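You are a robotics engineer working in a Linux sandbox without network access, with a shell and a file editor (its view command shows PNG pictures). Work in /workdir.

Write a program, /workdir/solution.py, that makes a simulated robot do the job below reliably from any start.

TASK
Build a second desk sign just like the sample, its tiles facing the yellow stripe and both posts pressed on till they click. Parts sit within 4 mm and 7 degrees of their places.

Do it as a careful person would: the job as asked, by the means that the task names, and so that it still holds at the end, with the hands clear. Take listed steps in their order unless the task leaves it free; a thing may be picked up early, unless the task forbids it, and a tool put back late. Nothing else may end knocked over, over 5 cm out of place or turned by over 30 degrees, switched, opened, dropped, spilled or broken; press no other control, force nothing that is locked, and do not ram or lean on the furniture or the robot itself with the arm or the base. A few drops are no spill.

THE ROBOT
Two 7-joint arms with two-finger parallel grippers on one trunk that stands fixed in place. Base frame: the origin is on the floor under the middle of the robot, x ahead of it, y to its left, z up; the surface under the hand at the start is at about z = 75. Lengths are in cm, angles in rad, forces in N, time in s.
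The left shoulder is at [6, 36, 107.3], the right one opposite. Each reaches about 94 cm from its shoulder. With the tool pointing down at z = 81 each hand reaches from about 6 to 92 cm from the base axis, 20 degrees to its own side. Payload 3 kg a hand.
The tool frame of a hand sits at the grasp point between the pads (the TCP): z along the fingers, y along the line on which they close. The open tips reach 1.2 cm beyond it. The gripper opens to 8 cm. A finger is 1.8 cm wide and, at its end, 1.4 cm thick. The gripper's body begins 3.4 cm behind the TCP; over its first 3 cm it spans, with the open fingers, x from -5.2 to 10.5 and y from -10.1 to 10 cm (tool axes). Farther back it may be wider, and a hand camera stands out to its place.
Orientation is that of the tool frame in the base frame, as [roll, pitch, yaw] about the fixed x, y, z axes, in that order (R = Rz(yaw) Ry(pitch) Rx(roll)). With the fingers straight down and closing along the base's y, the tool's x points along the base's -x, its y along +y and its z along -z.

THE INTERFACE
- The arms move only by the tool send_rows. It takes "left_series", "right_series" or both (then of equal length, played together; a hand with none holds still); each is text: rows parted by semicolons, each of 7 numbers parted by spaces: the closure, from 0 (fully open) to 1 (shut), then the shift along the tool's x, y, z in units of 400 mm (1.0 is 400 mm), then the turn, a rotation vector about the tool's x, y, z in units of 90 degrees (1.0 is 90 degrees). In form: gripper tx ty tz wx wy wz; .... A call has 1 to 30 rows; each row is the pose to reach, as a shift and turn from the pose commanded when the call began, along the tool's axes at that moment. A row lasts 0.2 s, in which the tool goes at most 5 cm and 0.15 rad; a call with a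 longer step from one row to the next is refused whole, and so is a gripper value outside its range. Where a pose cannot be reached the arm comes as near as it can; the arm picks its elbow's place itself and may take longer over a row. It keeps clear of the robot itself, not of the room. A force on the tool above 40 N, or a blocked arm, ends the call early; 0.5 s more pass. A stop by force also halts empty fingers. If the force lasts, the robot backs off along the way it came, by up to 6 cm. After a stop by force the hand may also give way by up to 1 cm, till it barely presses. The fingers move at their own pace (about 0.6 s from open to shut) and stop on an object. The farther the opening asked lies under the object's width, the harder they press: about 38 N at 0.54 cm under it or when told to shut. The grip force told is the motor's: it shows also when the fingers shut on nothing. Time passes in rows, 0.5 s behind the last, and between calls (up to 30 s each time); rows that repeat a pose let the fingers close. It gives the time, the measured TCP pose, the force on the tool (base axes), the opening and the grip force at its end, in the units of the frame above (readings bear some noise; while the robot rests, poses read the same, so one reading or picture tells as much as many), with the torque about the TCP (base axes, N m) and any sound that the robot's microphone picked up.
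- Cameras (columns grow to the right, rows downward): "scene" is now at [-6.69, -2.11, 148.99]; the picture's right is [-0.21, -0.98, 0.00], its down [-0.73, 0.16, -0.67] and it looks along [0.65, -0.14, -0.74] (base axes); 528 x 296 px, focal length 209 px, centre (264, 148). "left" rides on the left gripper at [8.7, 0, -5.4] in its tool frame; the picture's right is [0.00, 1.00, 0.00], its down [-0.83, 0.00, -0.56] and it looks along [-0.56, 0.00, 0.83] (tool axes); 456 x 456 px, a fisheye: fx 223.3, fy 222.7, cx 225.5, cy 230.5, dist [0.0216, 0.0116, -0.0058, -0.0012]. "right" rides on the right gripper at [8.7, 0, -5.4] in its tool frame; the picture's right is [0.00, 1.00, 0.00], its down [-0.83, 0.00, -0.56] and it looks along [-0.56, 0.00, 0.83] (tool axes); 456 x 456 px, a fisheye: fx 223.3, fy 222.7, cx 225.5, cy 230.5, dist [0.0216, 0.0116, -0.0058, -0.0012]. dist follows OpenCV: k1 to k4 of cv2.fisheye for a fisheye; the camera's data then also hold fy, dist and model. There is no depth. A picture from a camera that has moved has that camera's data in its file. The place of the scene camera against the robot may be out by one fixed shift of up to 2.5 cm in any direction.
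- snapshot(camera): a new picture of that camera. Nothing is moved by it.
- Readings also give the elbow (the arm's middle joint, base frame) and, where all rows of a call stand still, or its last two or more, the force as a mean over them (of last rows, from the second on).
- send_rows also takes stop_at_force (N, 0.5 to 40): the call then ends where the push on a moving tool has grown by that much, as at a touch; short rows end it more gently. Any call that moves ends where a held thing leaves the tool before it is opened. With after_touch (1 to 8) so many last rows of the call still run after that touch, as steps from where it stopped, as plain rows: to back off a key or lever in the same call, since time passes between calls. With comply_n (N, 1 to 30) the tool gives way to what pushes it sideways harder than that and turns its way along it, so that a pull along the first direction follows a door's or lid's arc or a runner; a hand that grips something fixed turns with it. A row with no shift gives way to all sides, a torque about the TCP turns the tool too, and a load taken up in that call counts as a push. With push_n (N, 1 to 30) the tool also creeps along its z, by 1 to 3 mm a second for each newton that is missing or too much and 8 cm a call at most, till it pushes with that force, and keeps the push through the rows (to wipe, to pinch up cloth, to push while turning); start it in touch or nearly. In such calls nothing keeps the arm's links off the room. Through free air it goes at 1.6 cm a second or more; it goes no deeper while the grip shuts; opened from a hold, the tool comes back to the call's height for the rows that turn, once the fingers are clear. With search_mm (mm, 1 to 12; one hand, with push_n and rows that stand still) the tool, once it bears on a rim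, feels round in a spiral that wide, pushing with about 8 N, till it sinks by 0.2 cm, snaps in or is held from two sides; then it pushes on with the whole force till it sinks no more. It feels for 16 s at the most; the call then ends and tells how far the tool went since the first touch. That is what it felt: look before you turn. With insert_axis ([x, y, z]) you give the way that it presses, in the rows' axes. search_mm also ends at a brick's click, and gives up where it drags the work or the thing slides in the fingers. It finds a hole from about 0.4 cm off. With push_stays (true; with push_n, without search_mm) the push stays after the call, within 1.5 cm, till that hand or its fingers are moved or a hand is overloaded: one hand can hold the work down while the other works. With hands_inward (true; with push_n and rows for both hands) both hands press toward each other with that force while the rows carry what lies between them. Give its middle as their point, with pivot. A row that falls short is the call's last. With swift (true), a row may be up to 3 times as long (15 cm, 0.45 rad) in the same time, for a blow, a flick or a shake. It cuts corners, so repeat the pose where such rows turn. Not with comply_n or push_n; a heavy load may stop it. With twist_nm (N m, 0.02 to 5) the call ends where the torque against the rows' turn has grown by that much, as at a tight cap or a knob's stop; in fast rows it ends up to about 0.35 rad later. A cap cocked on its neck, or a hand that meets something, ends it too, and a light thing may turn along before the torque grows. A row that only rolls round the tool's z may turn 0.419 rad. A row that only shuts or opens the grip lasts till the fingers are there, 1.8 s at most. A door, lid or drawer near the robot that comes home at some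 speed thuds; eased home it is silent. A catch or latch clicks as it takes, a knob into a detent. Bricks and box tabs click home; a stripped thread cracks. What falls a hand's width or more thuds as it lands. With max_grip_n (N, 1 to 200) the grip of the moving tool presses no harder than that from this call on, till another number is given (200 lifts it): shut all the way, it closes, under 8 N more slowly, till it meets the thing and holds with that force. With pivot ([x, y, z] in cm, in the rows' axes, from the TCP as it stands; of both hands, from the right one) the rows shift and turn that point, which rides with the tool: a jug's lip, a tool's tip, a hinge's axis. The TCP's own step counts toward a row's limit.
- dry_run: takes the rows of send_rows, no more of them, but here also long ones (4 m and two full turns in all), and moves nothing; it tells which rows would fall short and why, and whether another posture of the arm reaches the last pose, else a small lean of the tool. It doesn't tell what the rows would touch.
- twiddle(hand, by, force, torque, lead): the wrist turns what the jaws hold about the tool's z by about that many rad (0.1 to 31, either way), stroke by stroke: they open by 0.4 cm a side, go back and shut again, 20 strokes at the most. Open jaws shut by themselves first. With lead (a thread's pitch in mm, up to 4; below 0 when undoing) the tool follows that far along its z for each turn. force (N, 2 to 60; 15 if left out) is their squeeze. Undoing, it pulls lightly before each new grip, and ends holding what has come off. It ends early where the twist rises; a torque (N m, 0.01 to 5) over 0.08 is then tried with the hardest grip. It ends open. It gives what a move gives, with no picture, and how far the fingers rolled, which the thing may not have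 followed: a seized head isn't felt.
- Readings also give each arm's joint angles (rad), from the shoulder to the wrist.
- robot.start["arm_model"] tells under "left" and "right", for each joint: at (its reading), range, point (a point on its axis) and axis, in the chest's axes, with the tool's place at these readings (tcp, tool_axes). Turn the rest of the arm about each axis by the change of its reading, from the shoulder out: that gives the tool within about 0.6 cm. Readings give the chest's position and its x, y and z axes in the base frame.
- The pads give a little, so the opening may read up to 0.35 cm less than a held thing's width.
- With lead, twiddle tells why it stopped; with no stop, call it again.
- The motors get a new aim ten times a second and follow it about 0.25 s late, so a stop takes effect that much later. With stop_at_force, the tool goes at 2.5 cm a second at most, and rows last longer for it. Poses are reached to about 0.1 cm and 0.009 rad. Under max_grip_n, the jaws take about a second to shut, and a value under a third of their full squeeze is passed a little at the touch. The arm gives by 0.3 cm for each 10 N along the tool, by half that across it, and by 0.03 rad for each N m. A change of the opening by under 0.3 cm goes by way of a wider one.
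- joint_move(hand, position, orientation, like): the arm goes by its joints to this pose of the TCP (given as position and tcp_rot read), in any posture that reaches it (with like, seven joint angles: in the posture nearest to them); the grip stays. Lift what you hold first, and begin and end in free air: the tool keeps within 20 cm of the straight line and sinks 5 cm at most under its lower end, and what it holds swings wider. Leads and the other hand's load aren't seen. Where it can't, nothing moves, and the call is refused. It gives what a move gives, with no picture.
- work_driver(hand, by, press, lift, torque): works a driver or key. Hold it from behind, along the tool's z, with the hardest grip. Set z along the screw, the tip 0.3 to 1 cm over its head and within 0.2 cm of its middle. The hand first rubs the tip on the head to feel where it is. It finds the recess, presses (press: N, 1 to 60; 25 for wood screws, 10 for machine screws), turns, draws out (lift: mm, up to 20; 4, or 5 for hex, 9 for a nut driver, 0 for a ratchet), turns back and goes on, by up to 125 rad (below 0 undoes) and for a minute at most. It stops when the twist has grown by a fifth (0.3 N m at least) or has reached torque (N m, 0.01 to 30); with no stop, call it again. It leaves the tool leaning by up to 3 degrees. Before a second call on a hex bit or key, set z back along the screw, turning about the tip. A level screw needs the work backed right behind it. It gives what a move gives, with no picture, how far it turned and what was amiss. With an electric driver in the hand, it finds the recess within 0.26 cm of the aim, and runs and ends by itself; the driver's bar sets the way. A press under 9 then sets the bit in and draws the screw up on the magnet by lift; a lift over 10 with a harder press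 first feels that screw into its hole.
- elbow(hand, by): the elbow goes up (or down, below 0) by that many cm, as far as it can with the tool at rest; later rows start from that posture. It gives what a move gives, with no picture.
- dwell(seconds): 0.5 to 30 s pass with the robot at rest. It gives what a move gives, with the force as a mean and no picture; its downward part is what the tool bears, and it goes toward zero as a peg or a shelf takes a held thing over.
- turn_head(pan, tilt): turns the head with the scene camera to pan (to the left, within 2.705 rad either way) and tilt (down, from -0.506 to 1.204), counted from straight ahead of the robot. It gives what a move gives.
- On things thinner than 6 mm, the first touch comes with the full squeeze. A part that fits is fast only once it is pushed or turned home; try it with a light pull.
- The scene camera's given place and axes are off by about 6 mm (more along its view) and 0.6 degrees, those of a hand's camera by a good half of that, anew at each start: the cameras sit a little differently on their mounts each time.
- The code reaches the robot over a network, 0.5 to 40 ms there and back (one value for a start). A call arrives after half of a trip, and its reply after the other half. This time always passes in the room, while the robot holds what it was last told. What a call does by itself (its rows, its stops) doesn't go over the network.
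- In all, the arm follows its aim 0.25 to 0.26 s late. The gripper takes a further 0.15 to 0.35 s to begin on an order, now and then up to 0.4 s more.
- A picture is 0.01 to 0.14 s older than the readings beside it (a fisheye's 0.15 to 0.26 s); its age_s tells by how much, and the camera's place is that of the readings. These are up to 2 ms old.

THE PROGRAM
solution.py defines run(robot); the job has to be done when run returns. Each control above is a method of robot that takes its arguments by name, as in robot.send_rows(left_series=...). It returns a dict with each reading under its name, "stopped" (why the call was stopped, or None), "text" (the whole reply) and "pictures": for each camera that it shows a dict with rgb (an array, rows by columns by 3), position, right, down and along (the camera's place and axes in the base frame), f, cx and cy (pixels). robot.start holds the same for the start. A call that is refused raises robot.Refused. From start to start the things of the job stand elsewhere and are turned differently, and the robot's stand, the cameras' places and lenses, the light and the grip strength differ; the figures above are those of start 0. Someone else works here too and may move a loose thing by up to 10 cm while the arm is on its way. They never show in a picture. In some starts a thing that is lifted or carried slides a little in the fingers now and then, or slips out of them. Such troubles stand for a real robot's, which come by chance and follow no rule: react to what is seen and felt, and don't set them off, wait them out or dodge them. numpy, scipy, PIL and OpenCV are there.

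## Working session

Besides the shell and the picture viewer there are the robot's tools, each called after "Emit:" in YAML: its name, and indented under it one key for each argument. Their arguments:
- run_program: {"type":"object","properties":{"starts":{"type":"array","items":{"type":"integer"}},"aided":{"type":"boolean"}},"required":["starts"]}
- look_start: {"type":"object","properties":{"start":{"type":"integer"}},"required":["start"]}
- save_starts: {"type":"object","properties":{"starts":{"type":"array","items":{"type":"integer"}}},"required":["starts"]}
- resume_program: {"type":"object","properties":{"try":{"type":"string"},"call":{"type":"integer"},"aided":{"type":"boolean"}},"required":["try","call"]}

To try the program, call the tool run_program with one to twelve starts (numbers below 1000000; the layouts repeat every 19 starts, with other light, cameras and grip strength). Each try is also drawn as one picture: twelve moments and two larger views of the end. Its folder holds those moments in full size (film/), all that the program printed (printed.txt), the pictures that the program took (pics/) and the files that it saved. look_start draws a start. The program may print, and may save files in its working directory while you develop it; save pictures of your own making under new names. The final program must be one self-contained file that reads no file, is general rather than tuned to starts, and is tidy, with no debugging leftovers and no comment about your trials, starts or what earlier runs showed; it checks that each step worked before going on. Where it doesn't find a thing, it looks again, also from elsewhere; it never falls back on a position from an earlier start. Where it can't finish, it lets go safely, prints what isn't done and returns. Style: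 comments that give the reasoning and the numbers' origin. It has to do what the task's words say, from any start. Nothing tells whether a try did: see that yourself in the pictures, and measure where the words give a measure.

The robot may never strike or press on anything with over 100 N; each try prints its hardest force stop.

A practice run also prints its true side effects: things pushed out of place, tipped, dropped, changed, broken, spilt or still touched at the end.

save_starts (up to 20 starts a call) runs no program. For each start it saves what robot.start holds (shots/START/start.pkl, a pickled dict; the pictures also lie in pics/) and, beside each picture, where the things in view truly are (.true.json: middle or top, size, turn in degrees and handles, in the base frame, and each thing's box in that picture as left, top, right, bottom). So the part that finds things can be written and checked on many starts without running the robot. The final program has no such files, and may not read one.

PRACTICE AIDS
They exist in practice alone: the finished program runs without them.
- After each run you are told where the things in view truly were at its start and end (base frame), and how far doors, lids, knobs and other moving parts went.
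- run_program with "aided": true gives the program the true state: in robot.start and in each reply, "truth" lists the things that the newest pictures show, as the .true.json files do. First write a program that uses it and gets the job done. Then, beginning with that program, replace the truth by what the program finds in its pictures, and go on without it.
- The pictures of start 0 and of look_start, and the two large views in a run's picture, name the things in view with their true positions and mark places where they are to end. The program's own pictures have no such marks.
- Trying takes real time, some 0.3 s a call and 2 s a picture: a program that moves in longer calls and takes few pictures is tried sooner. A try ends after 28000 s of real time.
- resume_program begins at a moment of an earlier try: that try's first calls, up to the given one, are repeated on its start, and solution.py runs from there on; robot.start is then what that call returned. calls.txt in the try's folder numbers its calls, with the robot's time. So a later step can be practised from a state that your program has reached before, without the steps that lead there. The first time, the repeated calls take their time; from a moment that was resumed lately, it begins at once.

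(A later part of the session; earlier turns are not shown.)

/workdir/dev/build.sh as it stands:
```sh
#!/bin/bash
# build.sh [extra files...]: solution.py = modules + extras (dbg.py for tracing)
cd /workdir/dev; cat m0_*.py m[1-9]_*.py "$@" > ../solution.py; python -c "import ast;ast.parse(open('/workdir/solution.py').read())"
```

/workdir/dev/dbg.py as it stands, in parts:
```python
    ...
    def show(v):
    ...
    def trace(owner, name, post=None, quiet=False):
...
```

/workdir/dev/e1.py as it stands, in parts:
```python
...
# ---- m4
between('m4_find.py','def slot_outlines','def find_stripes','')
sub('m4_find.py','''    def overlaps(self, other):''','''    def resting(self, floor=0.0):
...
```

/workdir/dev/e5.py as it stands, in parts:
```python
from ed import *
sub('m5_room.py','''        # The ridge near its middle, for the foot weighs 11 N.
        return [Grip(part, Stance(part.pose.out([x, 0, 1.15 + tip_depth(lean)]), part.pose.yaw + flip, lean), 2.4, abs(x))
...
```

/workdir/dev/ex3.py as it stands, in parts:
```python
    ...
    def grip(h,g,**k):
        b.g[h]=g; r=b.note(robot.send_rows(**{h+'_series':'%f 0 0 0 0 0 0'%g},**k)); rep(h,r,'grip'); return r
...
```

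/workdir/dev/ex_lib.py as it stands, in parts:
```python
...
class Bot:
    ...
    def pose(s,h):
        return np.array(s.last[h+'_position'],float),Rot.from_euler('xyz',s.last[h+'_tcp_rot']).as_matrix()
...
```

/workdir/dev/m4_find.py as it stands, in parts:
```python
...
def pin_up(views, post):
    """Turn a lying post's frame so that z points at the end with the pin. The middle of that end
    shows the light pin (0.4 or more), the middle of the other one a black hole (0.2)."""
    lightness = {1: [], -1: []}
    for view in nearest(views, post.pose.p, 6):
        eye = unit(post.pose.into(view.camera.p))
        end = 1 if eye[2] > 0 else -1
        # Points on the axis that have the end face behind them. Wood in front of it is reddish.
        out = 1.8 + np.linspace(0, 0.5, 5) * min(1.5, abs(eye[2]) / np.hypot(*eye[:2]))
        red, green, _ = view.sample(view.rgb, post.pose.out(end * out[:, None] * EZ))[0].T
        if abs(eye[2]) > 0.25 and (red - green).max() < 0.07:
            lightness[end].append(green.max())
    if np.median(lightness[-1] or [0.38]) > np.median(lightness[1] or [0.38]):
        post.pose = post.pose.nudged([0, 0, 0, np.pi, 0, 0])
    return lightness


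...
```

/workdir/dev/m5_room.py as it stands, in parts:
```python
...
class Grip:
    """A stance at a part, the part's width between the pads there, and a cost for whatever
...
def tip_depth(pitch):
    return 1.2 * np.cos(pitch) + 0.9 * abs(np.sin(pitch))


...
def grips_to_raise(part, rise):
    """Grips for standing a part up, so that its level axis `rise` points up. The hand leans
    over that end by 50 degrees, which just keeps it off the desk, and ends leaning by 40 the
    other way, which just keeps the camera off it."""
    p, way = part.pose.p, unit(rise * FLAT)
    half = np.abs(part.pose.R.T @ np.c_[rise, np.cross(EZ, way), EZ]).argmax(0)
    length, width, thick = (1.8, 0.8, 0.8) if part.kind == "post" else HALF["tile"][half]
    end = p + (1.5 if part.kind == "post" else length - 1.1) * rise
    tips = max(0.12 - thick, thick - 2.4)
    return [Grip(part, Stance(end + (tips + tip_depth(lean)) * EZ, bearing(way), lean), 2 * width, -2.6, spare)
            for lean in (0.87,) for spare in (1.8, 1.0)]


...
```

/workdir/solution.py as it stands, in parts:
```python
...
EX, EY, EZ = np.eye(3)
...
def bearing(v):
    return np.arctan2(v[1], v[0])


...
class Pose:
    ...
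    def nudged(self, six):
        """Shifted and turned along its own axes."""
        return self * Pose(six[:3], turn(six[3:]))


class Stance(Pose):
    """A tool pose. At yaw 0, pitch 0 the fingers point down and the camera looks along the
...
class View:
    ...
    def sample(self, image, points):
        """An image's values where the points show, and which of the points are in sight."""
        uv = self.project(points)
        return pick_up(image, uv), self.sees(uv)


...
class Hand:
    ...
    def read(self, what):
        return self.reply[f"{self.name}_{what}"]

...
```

```bash
cd /workdir/dev; sed -n 300,600p m7_job.py; cat dbg.py
```

```text
        return self.plan_drag(part, relief) if move is None else None if later else move

    def get_ready(self, part, name, later=None):
        """Handle a part till it can go straight to its seat. Returns that move, if there is one."""
        for _ in range(7):
            move = self.plan(part, name, later)
            if later and (move is None or move.how == "mount"):
                return move
            hand = move.hand if move else self.nearest_hand(part.pose.p)
            self.examine(hand, part, move.grip.stance if move else Stance(part.pose.p, bearing(part.pose.p - hand.shoulder)))
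            move = self.plan(part, name, later)
            if move is None or move.how == "mount":
                return move
            self.carry_out(move)

    def carry_out(self, move):
        if move.how == "roll":
            self.roll(move)
        elif move.how == "drag":
            self.drag(move)
        else:
            self.pick(move)
            self.put_down(move.hand, move.target)

    def place_foot(self):
        """Before the first tile goes in, bring the foot to where all parts can be put on it."""
        tiles = [tile for tile in self.lying_about("tile") if tile.seat and tile.upright]
        later = self.room.relief([self.sample, *self.lying_about("tile"), *self.lying_about("rail")])

        def suits(pose, limit=4.5):
            moves = (self.plan_mounting(tile, tile.seat, later, pose) for tile in tiles)
            return (all(move and move.cost < limit for move in moves)
                    and all(self.seat_in_reach("post", name, later, pose) for name in SEATS if "post" in name))

        for _ in range(3):
            laden = any(part.score and np.all(np.abs(self.foot.pose.into(part.pose.p)[:2]) < (12, 4)) for part in self.loose)
            if laden or "tile 1" in self.mounted or suits(self.foot.pose, 7.5):
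                return
            relief = self.relief(self.foot)
            move = self.plan_shift(self.foot, relief, suits)
            if not move and not suits(self.foot.pose, np.inf):
                move = self.plan_drag(self.foot, relief)
            if not move:
                return
            self.look_at_foot(move.hand, move.grip.stance)
            if gap(self.foot.pose.p, move.grip.origin.p) < 0.5:
                self.carry_out(move)
                self.look_at_foot(move.hand, move.hand.stance)

    # ---- Mounting ----

    def check_load(self, hand, view):
        """Measure where the part sits in the fingers, and make sure that it hasn't slid. If it
        hasn't, its height there is known from where it stood, and a small offset is one sideways."""
        grip = hand.load
        part = copy.copy(grip.part)
        part.pose = view.tool * grip.held
        if part.kind == "rail":
            pose = fit([view], part.pose, part.outlines, [0.4, 0.05, 0.3, 0.003, 0.03, 0.005], (12, 8, 5, 3, 2))
            slid = support([view], pose, part.outlines) < 0.5 or np.any(np.abs(pose.p - part.pose.p) > (0.7, 0.7, 0.4))
            pose = fit([view], Pose([*pose.p[:2], part.pose.p[2]], pose.R), part.outlines, [0.2, 0.02, 0, 0, 0.01, 0.002], (3, 2))
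            # One view tells its tilt to 0.03 rad only; the tilt in which it lay is better known.
            turned = turn_of(part.pose.R.T @ pose.R)
            slid, pose = slid or abs(turned[1]) > 0.065, Pose(pose.p, part.pose.R @ turn(turned * EZ))
        else:
            offset, ray = end_offset(view, part), view.camera.p - part.pose.out(-HALF[part.kind][2] * EZ)
            slid, ray = abs(offset) > 0.35, ray - HALF[part.kind][0] * unit(ray * FLAT)
            pose = Pose(part.pose.p + min(offset, 1) * ray * FLAT / ray[2], part.pose.R)
        if slid:
            raise Trouble(f"the {part.kind} has slid in the fingers")
        grip.held = view.tool.inverse() * pose

    def enter(self, hand, goal, entry, nudges):
        """Lower the load past `entry`, the height above its seat at which it could land on a rim.
        Where it does, try the next of the nudges, which are along the foot's x and y."""
        for x, y in nudges:
            aim = goal.moved(self.foot.pose.R @ [x, y, 0])
            if hand.move(aim.moved((entry + 1.1) * EZ), pace=0.5, guard=5):
                raise Trouble("the part met something above its seat")
            # The arm strays by a millimetre as it sets off, so it is corrected on the way down.
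            for above in (0.9, 0.5, 0.2):
                hand.move(aim.moved((entry + above) * EZ))
                hand.anchor()
            self.free_force = hand.force()
            hand.move(aim.moved((entry - 0.4) * EZ), pace=0.1, guard=3)
            if hand.stance.p[2] < goal.p[2] + entry - 0.13:
                return aim
            hand.shift(0.9 * EZ, pace=0.5)
        raise Trouble("the part does not find the way into its seat")

    def work_in(self, hand, goal, limit, lean=0.0):
        """Push the load down to the goal's height, with `limit` N at most, and sideways with just
        the force `lean`. Returns whether it came to bear on something by 4.5 mm below the goal."""
        stuck = 0
        while True:
            push, above = hand.force() - self.free_force, hand.measured().p[2] - goal.p[2]
            stuck += push[2] > limit
            # The arm gives 0.15 mm for each newton across the tool and 0.3 mm along it.
            if above < (0.18 if push[2] > limit else -0.45) or stuck > 3:
                hand.shift(0.03 * max(push[2] - 3, 0) * EZ)
                if above >= 0.18:
                    raise Jam("the part jams on the way into its seat")
                return push[2] > limit
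            excess = push * FLAT + lean
            sideways = 0.022 * excess * (np.linalg.norm(excess) > 1.2)
            hand.play([hand.stance.moved(sideways - 0.14 * (push[2] <= limit) * EZ)] * 3)

    def press_post(self, hand, goal):
        """A stud is 1 cm long. Once the post has clicked it is home, whatever else was felt."""
        hand.sounds.clear()
        try:
            self.travel(hand, goal)
            self.enter(hand, goal, 1.0, ALL_ROUND)
            self.work_in(hand, goal, 12)
        except Trouble:
            if "snap" not in " ".join(hand.sounds) or not hand.load:
                raise
        if "snap" not in " ".join(hand.sounds):
            raise Trouble("the post did not click")

    def insert_tile(self, hand, name, goal):
        """Tiles have square corners. So each one passes the top of its left neighbour with 3.5 mm
        to spare, and closes up to it while it is still above the posts' bodies."""
        along, inward = self.foot.pose.R[:, 0], -np.sign(SEATS[name][0])
        aside = goal.moved(0.35 * (name != "tile 1") * along)
        self.travel(hand, aside)
        if name != "tile 1":
            aside = self.enter(hand, aside, 5.6, [(x, 0) for x in (0, 0.2, -0.2, 0.4, -0.35)])
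            hand.move(aside.moved(5.05 * EZ), pace=0.2)
            hand.move(goal.moved(5.05 * EZ), pace=0.15)
        nudges = [(0, 0), (0.13, 0), (0.05, 0.2), (0.05, -0.2), (0.26, 0), (0.13, 0.35), (0.13, -0.35)]
        aim = self.enter(hand, goal, 1.0, [(inward * x, y) for x, y in nudges])
        if gap(aim.p, goal.p) > 0.1:
            self.work_in(hand, goal.moved(0.75 * EZ), 12)
            hand.shift((goal.p - hand.measured().p) @ along * along, pace=0.1)
        if not self.work_in(hand, goal, 8):
            raise Trouble("the tile met nothing at its seat")

    def fit_rail(self, hand, goal):
        """The pins stand 1.8 cm above the rail's seat. Its groove is no longer than the slot, so it
        uses its play on the pins: it leans to the left, toward which the row was closed up. If the
        other end then lands on its tile, that end is lifted, or it would drag the tile along, and
        the rail leans the other way. 2.5 N is less than it takes to drag the foot."""
        self.travel(hand, goal)
        self.enter(hand, goal, 1.8, ALL_ROUND)
        for x in (-0.12, 0.25, -0.25, 0.25):
            way = x * self.foot.pose.R[:, 0]
            hand.shift(way, pace=0.1)
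            try:
                if self.work_in(hand, goal, 12, 2.5 * unit(way)):
                    return
                break
            except Jam:
                hand.shift(0.7 * EZ, pace=0.2)
        raise Trouble("the rail does not come to rest on the posts")

    def mount(self, part, name):
        move = self.get_ready(part, name)
        if move is None:
            part.score, self.bumps = 0.0, []
            raise Trouble(f"there is no way to bring the part for '{name}' to its seat")
        hand, seat = move.hand, self.foot.pose.inverse() * move.target
        self.pick(move)
        self.check_load(hand, self.look_at_foot(hand, move.grip.stance_for(move.target))[-1])
        goal = move.grip.stance_for(self.foot.pose * seat)
        if part.kind == "post":
            self.press_post(hand, goal)
        elif part.kind == "tile":
            self.insert_tile(hand, name, goal)
        else:
            self.fit_rail(hand, goal)
        self.loose.remove(part)
        self.mounted[name], part.pose = part, seat
        self.let_go(hand)
        if not self.sits(name, self.look_at_foot(hand, hand.stance)):
            self.make_sure()

    def sits(self, name, views):
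        """Whether the views show a mounted part in its seat, within the 4 mm that are allowed."""
        part = self.mounted[name]
        seat = self.foot.pose * part.pose
        if part.kind == "rail":
            # An end that rests on a tile stands 8 mm high, so the level pose has to fit best.
            poses = [seat.nudged([0, 0, (a + b) / 2, 0, (a - b) / (2 * STUD_X), 0]) for a in (0, 0.8) for b in (0, 0.8)]
            fits = [support(views, fit(views, pose, part.outlines, [0.1, 0.05, 0.03, 0.02, 0.002, 0.005], (3, 2, 1.5)), part.outlines)
                    for pose in poses]
            return fits[0] >= max(0.4, *fits)
        # The core lies 4 mm inside the part; its upper half may be hidden by the rail.
        core = CORE[part.kind][CORE[part.kind][:, 2] <= 0]
        return np.nan_to_num(mean_over(views, lambda view: view.black, seat.out(core))).mean() > 0.65

    def review(self, again):
        """Find the foot, then look at the sign from the robot's side. A part that fails three
        looks is loose again."""
        doubtful, foot = list(self.mounted), self.foot
        stances = [Stance(foot.pose.out([0, -7.5, 12]), foot.pose.yaw + flip, lean) for flip in (0, np.pi) for lean in (0, -0.2)]
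        hand, stance = max(itertools.product(self.hands, stances), key=lambda pair: pair[0].slack(pair[1]))
        hand.closure = 0.0
        views = self.look_at_foot(hand, stance)
        facing = foot.pose.yaw + np.pi / 2
        facing += np.pi * (heading(facing) @ (foot.pose.p - self.nearest_hand(foot.pose.p).shoulder) < 0)
        for look in range(3):
            if doubtful:
                views += self.look_at_sign(foot.pose, facing, 3 * again + look)
                doubtful = [name for name in doubtful if not self.sits(name, views[-2:])]
        for name in doubtful:
            part = self.mounted.pop(name)
            part.pose, part.score = foot.pose * part.pose, 0.0
            self.loose.append(part)
        return views

    def make_sure(self):
        count = len(self.mounted)
        self.review(0)
        if len(self.mounted) < count:
            raise Trouble("a part is not in its place")

    def build(self):
        self.place_foot()
        rails = [rail for rail in self.lying_about("rail") if rail.score]
        if rails and not self.mounted:
            # Get the rail ready while no sign stands in the hand's way yet; the posts will be gone.
            sign = [Part(kind, self.foot.pose * Pose(SEATS[name])) for name in SEATS for kind in RESTS if kind in name]
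            self.get_ready(rails[0], "rail", self.room.relief([self.sample, *self.lying_about("tile"), *sign]))
        for name in SEATS:
            if name not in self.mounted:
                parts = [part for part in self.loose if part.score and (part.seat or part.kind) in name
                         and (part.seat or part.kind != "tile")]
                if not parts:
                    raise Trouble(f"the part for '{name}' is not in sight")
                self.mount(min(parts, key=lambda part: gap(part.pose.p, self.foot.pose.out(SEATS[name]))), name)
        self.make_sure()

    def free_hands(self):
        """Set down what a hand holds, on a bare place near it, and withdraw both hands."""
        for hand in self.hands:
            if hand.load:
                grip, relief = hand.load, self.relief()
                self.cross(hand, hand.stance)
                grip.stance, grip.part.pose = hand.stance, hand.stance * grip.held
                move = best_move([hand], relief, [grip], self.spots(grip.part, grip.part.pose.R, relief))
                self.put_down(hand, move.target if move else grip.origin)
            elif hand.stance.p[2] < DESK + 12:
                above = hand.stance.at_height(DESK + 12)
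                hand.move(above if hand.reaches(above, 0) else hand.within_reach(above) or above, pace=2)
        for hand in self.hands:
            self.park(hand)


def run(robot):
    job, most, setbacks = Job(robot), 0, 0
    for again in itertools.count():
        try:
            job.free_hands()
            if setbacks < PATIENCE:
                job.survey(again)
                job.build()
                job.free_hands()
            break
        except Exception as trouble:
            # Besides Trouble and refused calls, a picture that shows too little can upset a fit.
            print(f"Looking again: {trouble}.")
        setbacks = 1 if len(job.mounted) > most else setbacks + 1
        most = max(most, len(job.mounted))
        if setbacks > PATIENCE + 3:
            break
    left = [name for name in SEATS if name not in job.mounted]
    print("Not done: " + ", ".join(left) + "." if left else "The sign is built.")


# ---- debug wrapper (dev only) ----
import pickle, time as _time, traceback as _tb, functools as _ft
_run = run; _print = print
def run(robot):
    np.set_printoptions(precision=2, suppress=True, linewidth=200)
    out = open('out.txt', 'w'); log = []; track = []; truth = {}; depth = [0]; now = [0.0]; jobs = []; stack = []
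    def P(*a): print('%6.1f' % now[0], '  ' * depth[0], *a, file=out); out.flush()
    globals()['P'] = P
    class R2:
        start = robot.start; Refused = robot.Refused
        def __getattr__(s, k):
            def f(**kw):
                r = getattr(robot, k)(**kw); now[0] = r.get('time_s', now[0])
                for t in r.get('truth', []):
                    if t['name'] != 'sign post': truth[t['name']] = [t]
                ps = [t for t in r.get('truth', []) if t['name'] == 'sign post']
                if ps: truth['sign post'] = ps
                track.append((k, stack[-1] if stack else '', {a: b for a, b in r.items() if a not in ('pictures', 'text')}))
                if k == 'snapshot': s.pic = r['pictures'][kw['camera']]
                for key in r:
                    if 'out of reach' in key: P('  * reach', r[key], np.array(r[key.split()[0] + '_position']))
                if (r.get('stopped') and 'as was asked' not in r['stopped']) or r.get('heard'):
                    n = 'left' if 'left_series' in kw else 'right'
                    P('  * call', len(track), 'stop:', str(r.get('stopped'))[:50], 'heard:', r.get('heard'), np.array(r[n + '_position']), 'F', np.array(r[n + '_contact_force']))
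                return r
            return f
    rb = R2()
    def show(v):
        if isinstance(v, Hand): return v.name
        if isinstance(v, Part): return '%s%s@%s y%.0f up%s s%.2f' % (v.kind, '[%s]' % v.seat if v.seat else '', v.pose.p, np.degrees(v.pose.yaw), v.pose.R[2], v.score)
        if isinstance(v, Stance): return 'S%s y%.0f p%.2f' % (v.p, np.degrees(v.facing), v.pitch)
        if isinstance(v, Pose): return 'P%s y%.1f' % (v.p, np.degrees(v.yaw))
        if isinstance(v, Move): return 'Move(%s %s %s w%.1f o%.1f -> %s c%.1f)' % (v.how, v.hand.name, show(v.grip.stance), v.grip.width, v.grip.opening, show(v.grip.stance_for(v.target)), v.cost)
        if isinstance(v, (str, bool, int)): return str(v)
        if isinstance(v, float): return '%.2f' % v
        if isinstance(v, list) and v and isinstance(v[0], tuple) and isinstance(v[0][0], Part): return str([round(float(b), 2) for a, b in v])
        return '.'
    def trace(owner, name, post=None, quiet=False):
        f = owner[name] if isinstance(owner, dict) else getattr(owner, name)
        def g(*a, **k):
            if not quiet: P(name, *[show(v) for v in a if show(v) != '.'])
            depth[0] += 1; stack.append(name); t = _time.process_time()
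            try: r = f(*a, **k)
            except Trouble as e:
                if not getattr(e, 'told', 0): P('!! TROUBLE', e); e.told = 1
                raise
            finally: depth[0] -= 1; stack.pop()
            if post: P('  =', name, post(r, *a), 'cpu%.0f' % (_time.process_time() - t))
            return r
        if isinstance(owner, dict): owner[name] = g
        else: setattr(owner, name, g)
    look = Hand.look
    def look2(h):
        v = look(h); log.append(dict(tag='/'.join(stack), hand=h.name, raw=rb.pic['rgb'], tool=(v.tool.p, v.tool.R), opening=h.read('opening'), truth=pickle.loads(pickle.dumps(truth)), call=len(track), t=now[0], fix=h.camera_fix.copy())); return v
    Hand.look = look2
    trace(Job, 'survey', lambda r, j, a: '\n' + '\n'.join('         ' + show(p) for p in j.parts()))
    trace(Job, 'calibrate', lambda r, j, h: '%s %s %s' % (h.camera_fix * [1, 1, 1, 57, 57, 57], show(j.foot.pose), np.array([support([v], j.foot.pose, stripe_outlines) for v in r])), True)
    insp = Job.inspect
    def insp2(j, *a): j.lastv = insp(j, *a); return j.lastv
    Job.inspect = insp2
    trace(Job, 'examine', lambda r, j, h, p, s: show(p) + (' prints ' + ' '.join(('*%.2f' if t is p else '%.2f') % facing_front(j.lastv, p.pose, t.print_)[0] for t in j.lying_about('tile')) if p.kind == 'tile' else ''), True)
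    trace(Job, 'locate_foot', lambda r, j, v: show(j.foot.pose) + ('' if r else ' NOT FOUND'), True)
    trace(Job, 'press_on', lambda r, j, h, g: '%s F %s' % (h.measured().p - g.stance.p, h.force()), True)
    trace(Job, 'pick', lambda r, j, m: 'opening %.2f' % m.hand.read('opening'))
    trace(Job, 'enter', lambda r, j, h, g, *a: 'miss %s' % (j.foot.pose.R.T @ (h.measured().p - g.p)))
    def steps(r, j, h, g, *a):
        T = list(itertools.takewhile(lambda t: t[1] == 'work_in', track[::-1]))[::-1]; R = j.foot.pose.R
        return '%s miss %s ' % (r, R.T @ (h.measured().p - g.p)) + ' '.join('%.2f(%.0f %.0f %.0f)' % (t[2][h.name + '_position'][2] - g.p[2], *(R.T @ (t[2][h.name + '_contact_force'] - j.free_force))) for t in T)
    trace(Job, 'work_in', steps, True)
    def sit(r, j, n, V):
        p = j.mounted[n]; q = j.foot.pose * p.pose
        if p.kind == 'rail': return '%s %s %s' % (n, r, np.array([support(V, fit(V, q.nudged([0, 0, (a + b) / 2, 0, (a - b) / 19.8, 0]), p.outlines, [0.1, 0.05, 0.03, 0.02, 0.002, 0.005], (3, 2, 1.5)), p.outlines) for a in (0, .8) for b in (0, .8)]))
        return '%s %s %.2f' % (n, r, np.nan_to_num(mean_over(V, lambda v: v.black, q.out(CORE[p.kind][CORE[p.kind][:, 2] <= 0]))).mean())
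    trace(Hand, 'untwist', lambda r, h: np.array(h.read('joint angles')))
    trace(globals(), 'pin_up', lambda r, *a: '%s %s' % (np.array(r[1]), np.array(r[-1])), True)
    trace(Job, 'sits', sit, True)
    trace(Job, 'search', lambda r, j, V, k, a, rad, *w: '%s r%s: ' % (k, rad) + ' | '.join(show(p) for p in r[:(7 if rad > 50 and not w else 2)]), True)
    def margins(r, V, sample, tiles):
        pr = [faces(V, sample * Pose([x, 0, SEATED])) for x in PLACES]
        return ' '.join('%.2f/%.2f' % (s, max(likeness(faces(V, t.pose * f), p, 12) for t in tiles if t is not m for f in HALF_TURNS[:2])) for (m, s), p in zip(r, pr))
    trace(globals(), 'facing_front', lambda r, *a: '%.2f' % r[0], True) if 0 else None
    trace(Job, 'check_load', lambda r, j, h, v: show(h.load.held), True)
    trace(globals(), 'end_offset', lambda r, *a: '%.2f' % r, True)
    trace(globals(), 'match_tiles', margins, True)
    for n in ('mount', 'roll', 'drag', 'put_down', 'free_hands', 'place_foot'): trace(Job, n)
    for n in ('overview', 'look_at_tiles', 'read_sample', 'inspect', 'look_at_foot', 'look_around', 'look_at_sign', 'review'): trace(Job, n, None, True)
    said = []
    def print2(*a, **k):
        if k: return _print(*a, **k)
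        said.append(a[0])
        import sys
        if sys.exc_info()[1] is not None and not isinstance(sys.exc_info()[1], Trouble): P('!! EXCEPTION', _tb.format_exc()); _print('EXCEPTION', a[0][:100])
        if 'Looking' not in a[0]: _print(*a)
        if (len(said) > 3 and len(set(said[-4:])) == 1 and 'sli' not in a[0]) or now[0] > 2300 or sum('no way' in x for x in said) > 1: raise RuntimeError('repeats: ' + a[0])
    globals()['print'] = print2
    if 'STRESS' in globals(): STRESS(rb, P)
    try: _run(rb)
    except Exception:
        P(_tb.format_exc()); print('EXCEPTION', _tb.format_exc()[-120:])
    P('end; calls', len(track), 'pictures', len(log), 'cpu %.0f' % _time.process_time())
    pickle.dump(log, open('log.pkl', 'wb')); pickle.dump(track, open('track.pkl', 'wb'))
```

```bash
cd /workdir/dev; cat > m0_doc.py <<'EOF'
"""Builds a second desk sign like the sample.

1. Survey. The hand cameras look at the desk from above. The yellow stripes give the sample and
   the bare foot, and serve to calibrate both cameras. Posts, tiles and the rail are found by
   fitting their outlines to several pictures at once. Which tile goes where is learnt by
   comparing their print with the sample's.
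2. Getting ready. A planner chooses hand and grip against a height map of the desk. It stands
   fallen parts up, rolls the rail groove down, and moves what is out of easy reach.
3. Mounting. Both posts are pressed on till they click, the tiles go into the slot with their
   print toward the stripe, and the rail goes over the pins. Each part is measured just before
   it is taken, checked in the fingers, lowered by touch and then looked at in its seat.

When a step fails, the hands set down what they hold and the desk is surveyed anew.
Lengths are in cm, angles in rad, forces in N. The parts' sizes were measured in pictures.
"""
EOF
python - <<'EOF'
import re
s=open('m4_find.py').read()
s=s.replace("        post.pose = post.pose.nudged([0, 0, 0, np.pi, 0, 0])\n    return lightness\n","        post.pose = post.pose.nudged([0, 0, 0, np.pi, 0, 0])\n")
open('m4_find.py','w').write(s)
s=open('dbg.py').read()
s=s.replace("trace(globals(), 'pin_up', lambda r, *a: '%s %s' % (np.array(r[1]), np.array(r[-1])), True)","trace(globals(), 'pin_up', lambda r, V, p: show(p), True)")
open('dbg.py','w').write(s)
s=open('m5_room.py').read()
old="""    return [Grip(part, Stance(end + (tips + tip_depth(lean)) * EZ, bearing(way), lean), 2 * width, -2.6, spare)
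            for lean in (0.87,) for spare in (1.8, 1.0)]
"""
new="""    lean = np.radians(50)
    # The negative cost takes back what this lean would cost in another grip.
    return [Grip(part, Stance(end + (tips + tip_depth(lean)) * EZ, bearing(way), lean), 2 * width, -3 * lean, spare)
            for spare in (1.8, 1.0)]
"""
assert old in s
s=s.replace(old,new)
open('m5_room.py','w').write(s)
EOF
./build.sh; python -m pyflakes ../solution.py 2>&1 | head; python - <<'EOF'
import ast,re
src=open('/workdir/solution.py').read()
t=ast.parse(src)
names=set()
for n in ast.walk(t):
    if isinstance(n,(ast.FunctionDef,ast.ClassDef)): names.add(n.name)
for n in t.body:
    if isinstance(n,ast.Assign):
        for x in ast.walk(n.targets[0]):
            if isinstance(x,ast.Name): names.add(x.id)
for n in sorted(names):
    if len(re.findall(r'\b'+n+r'\b',src))<2: print('unused',n)
print(max(len(l) for l in src.split('\n')), sum(len(l)>120 for l in src.split('\n')))
EOF
./build.sh dbg.py
```

```text
python3.13: No module named pyflakes
unused __mul__
140 31
```

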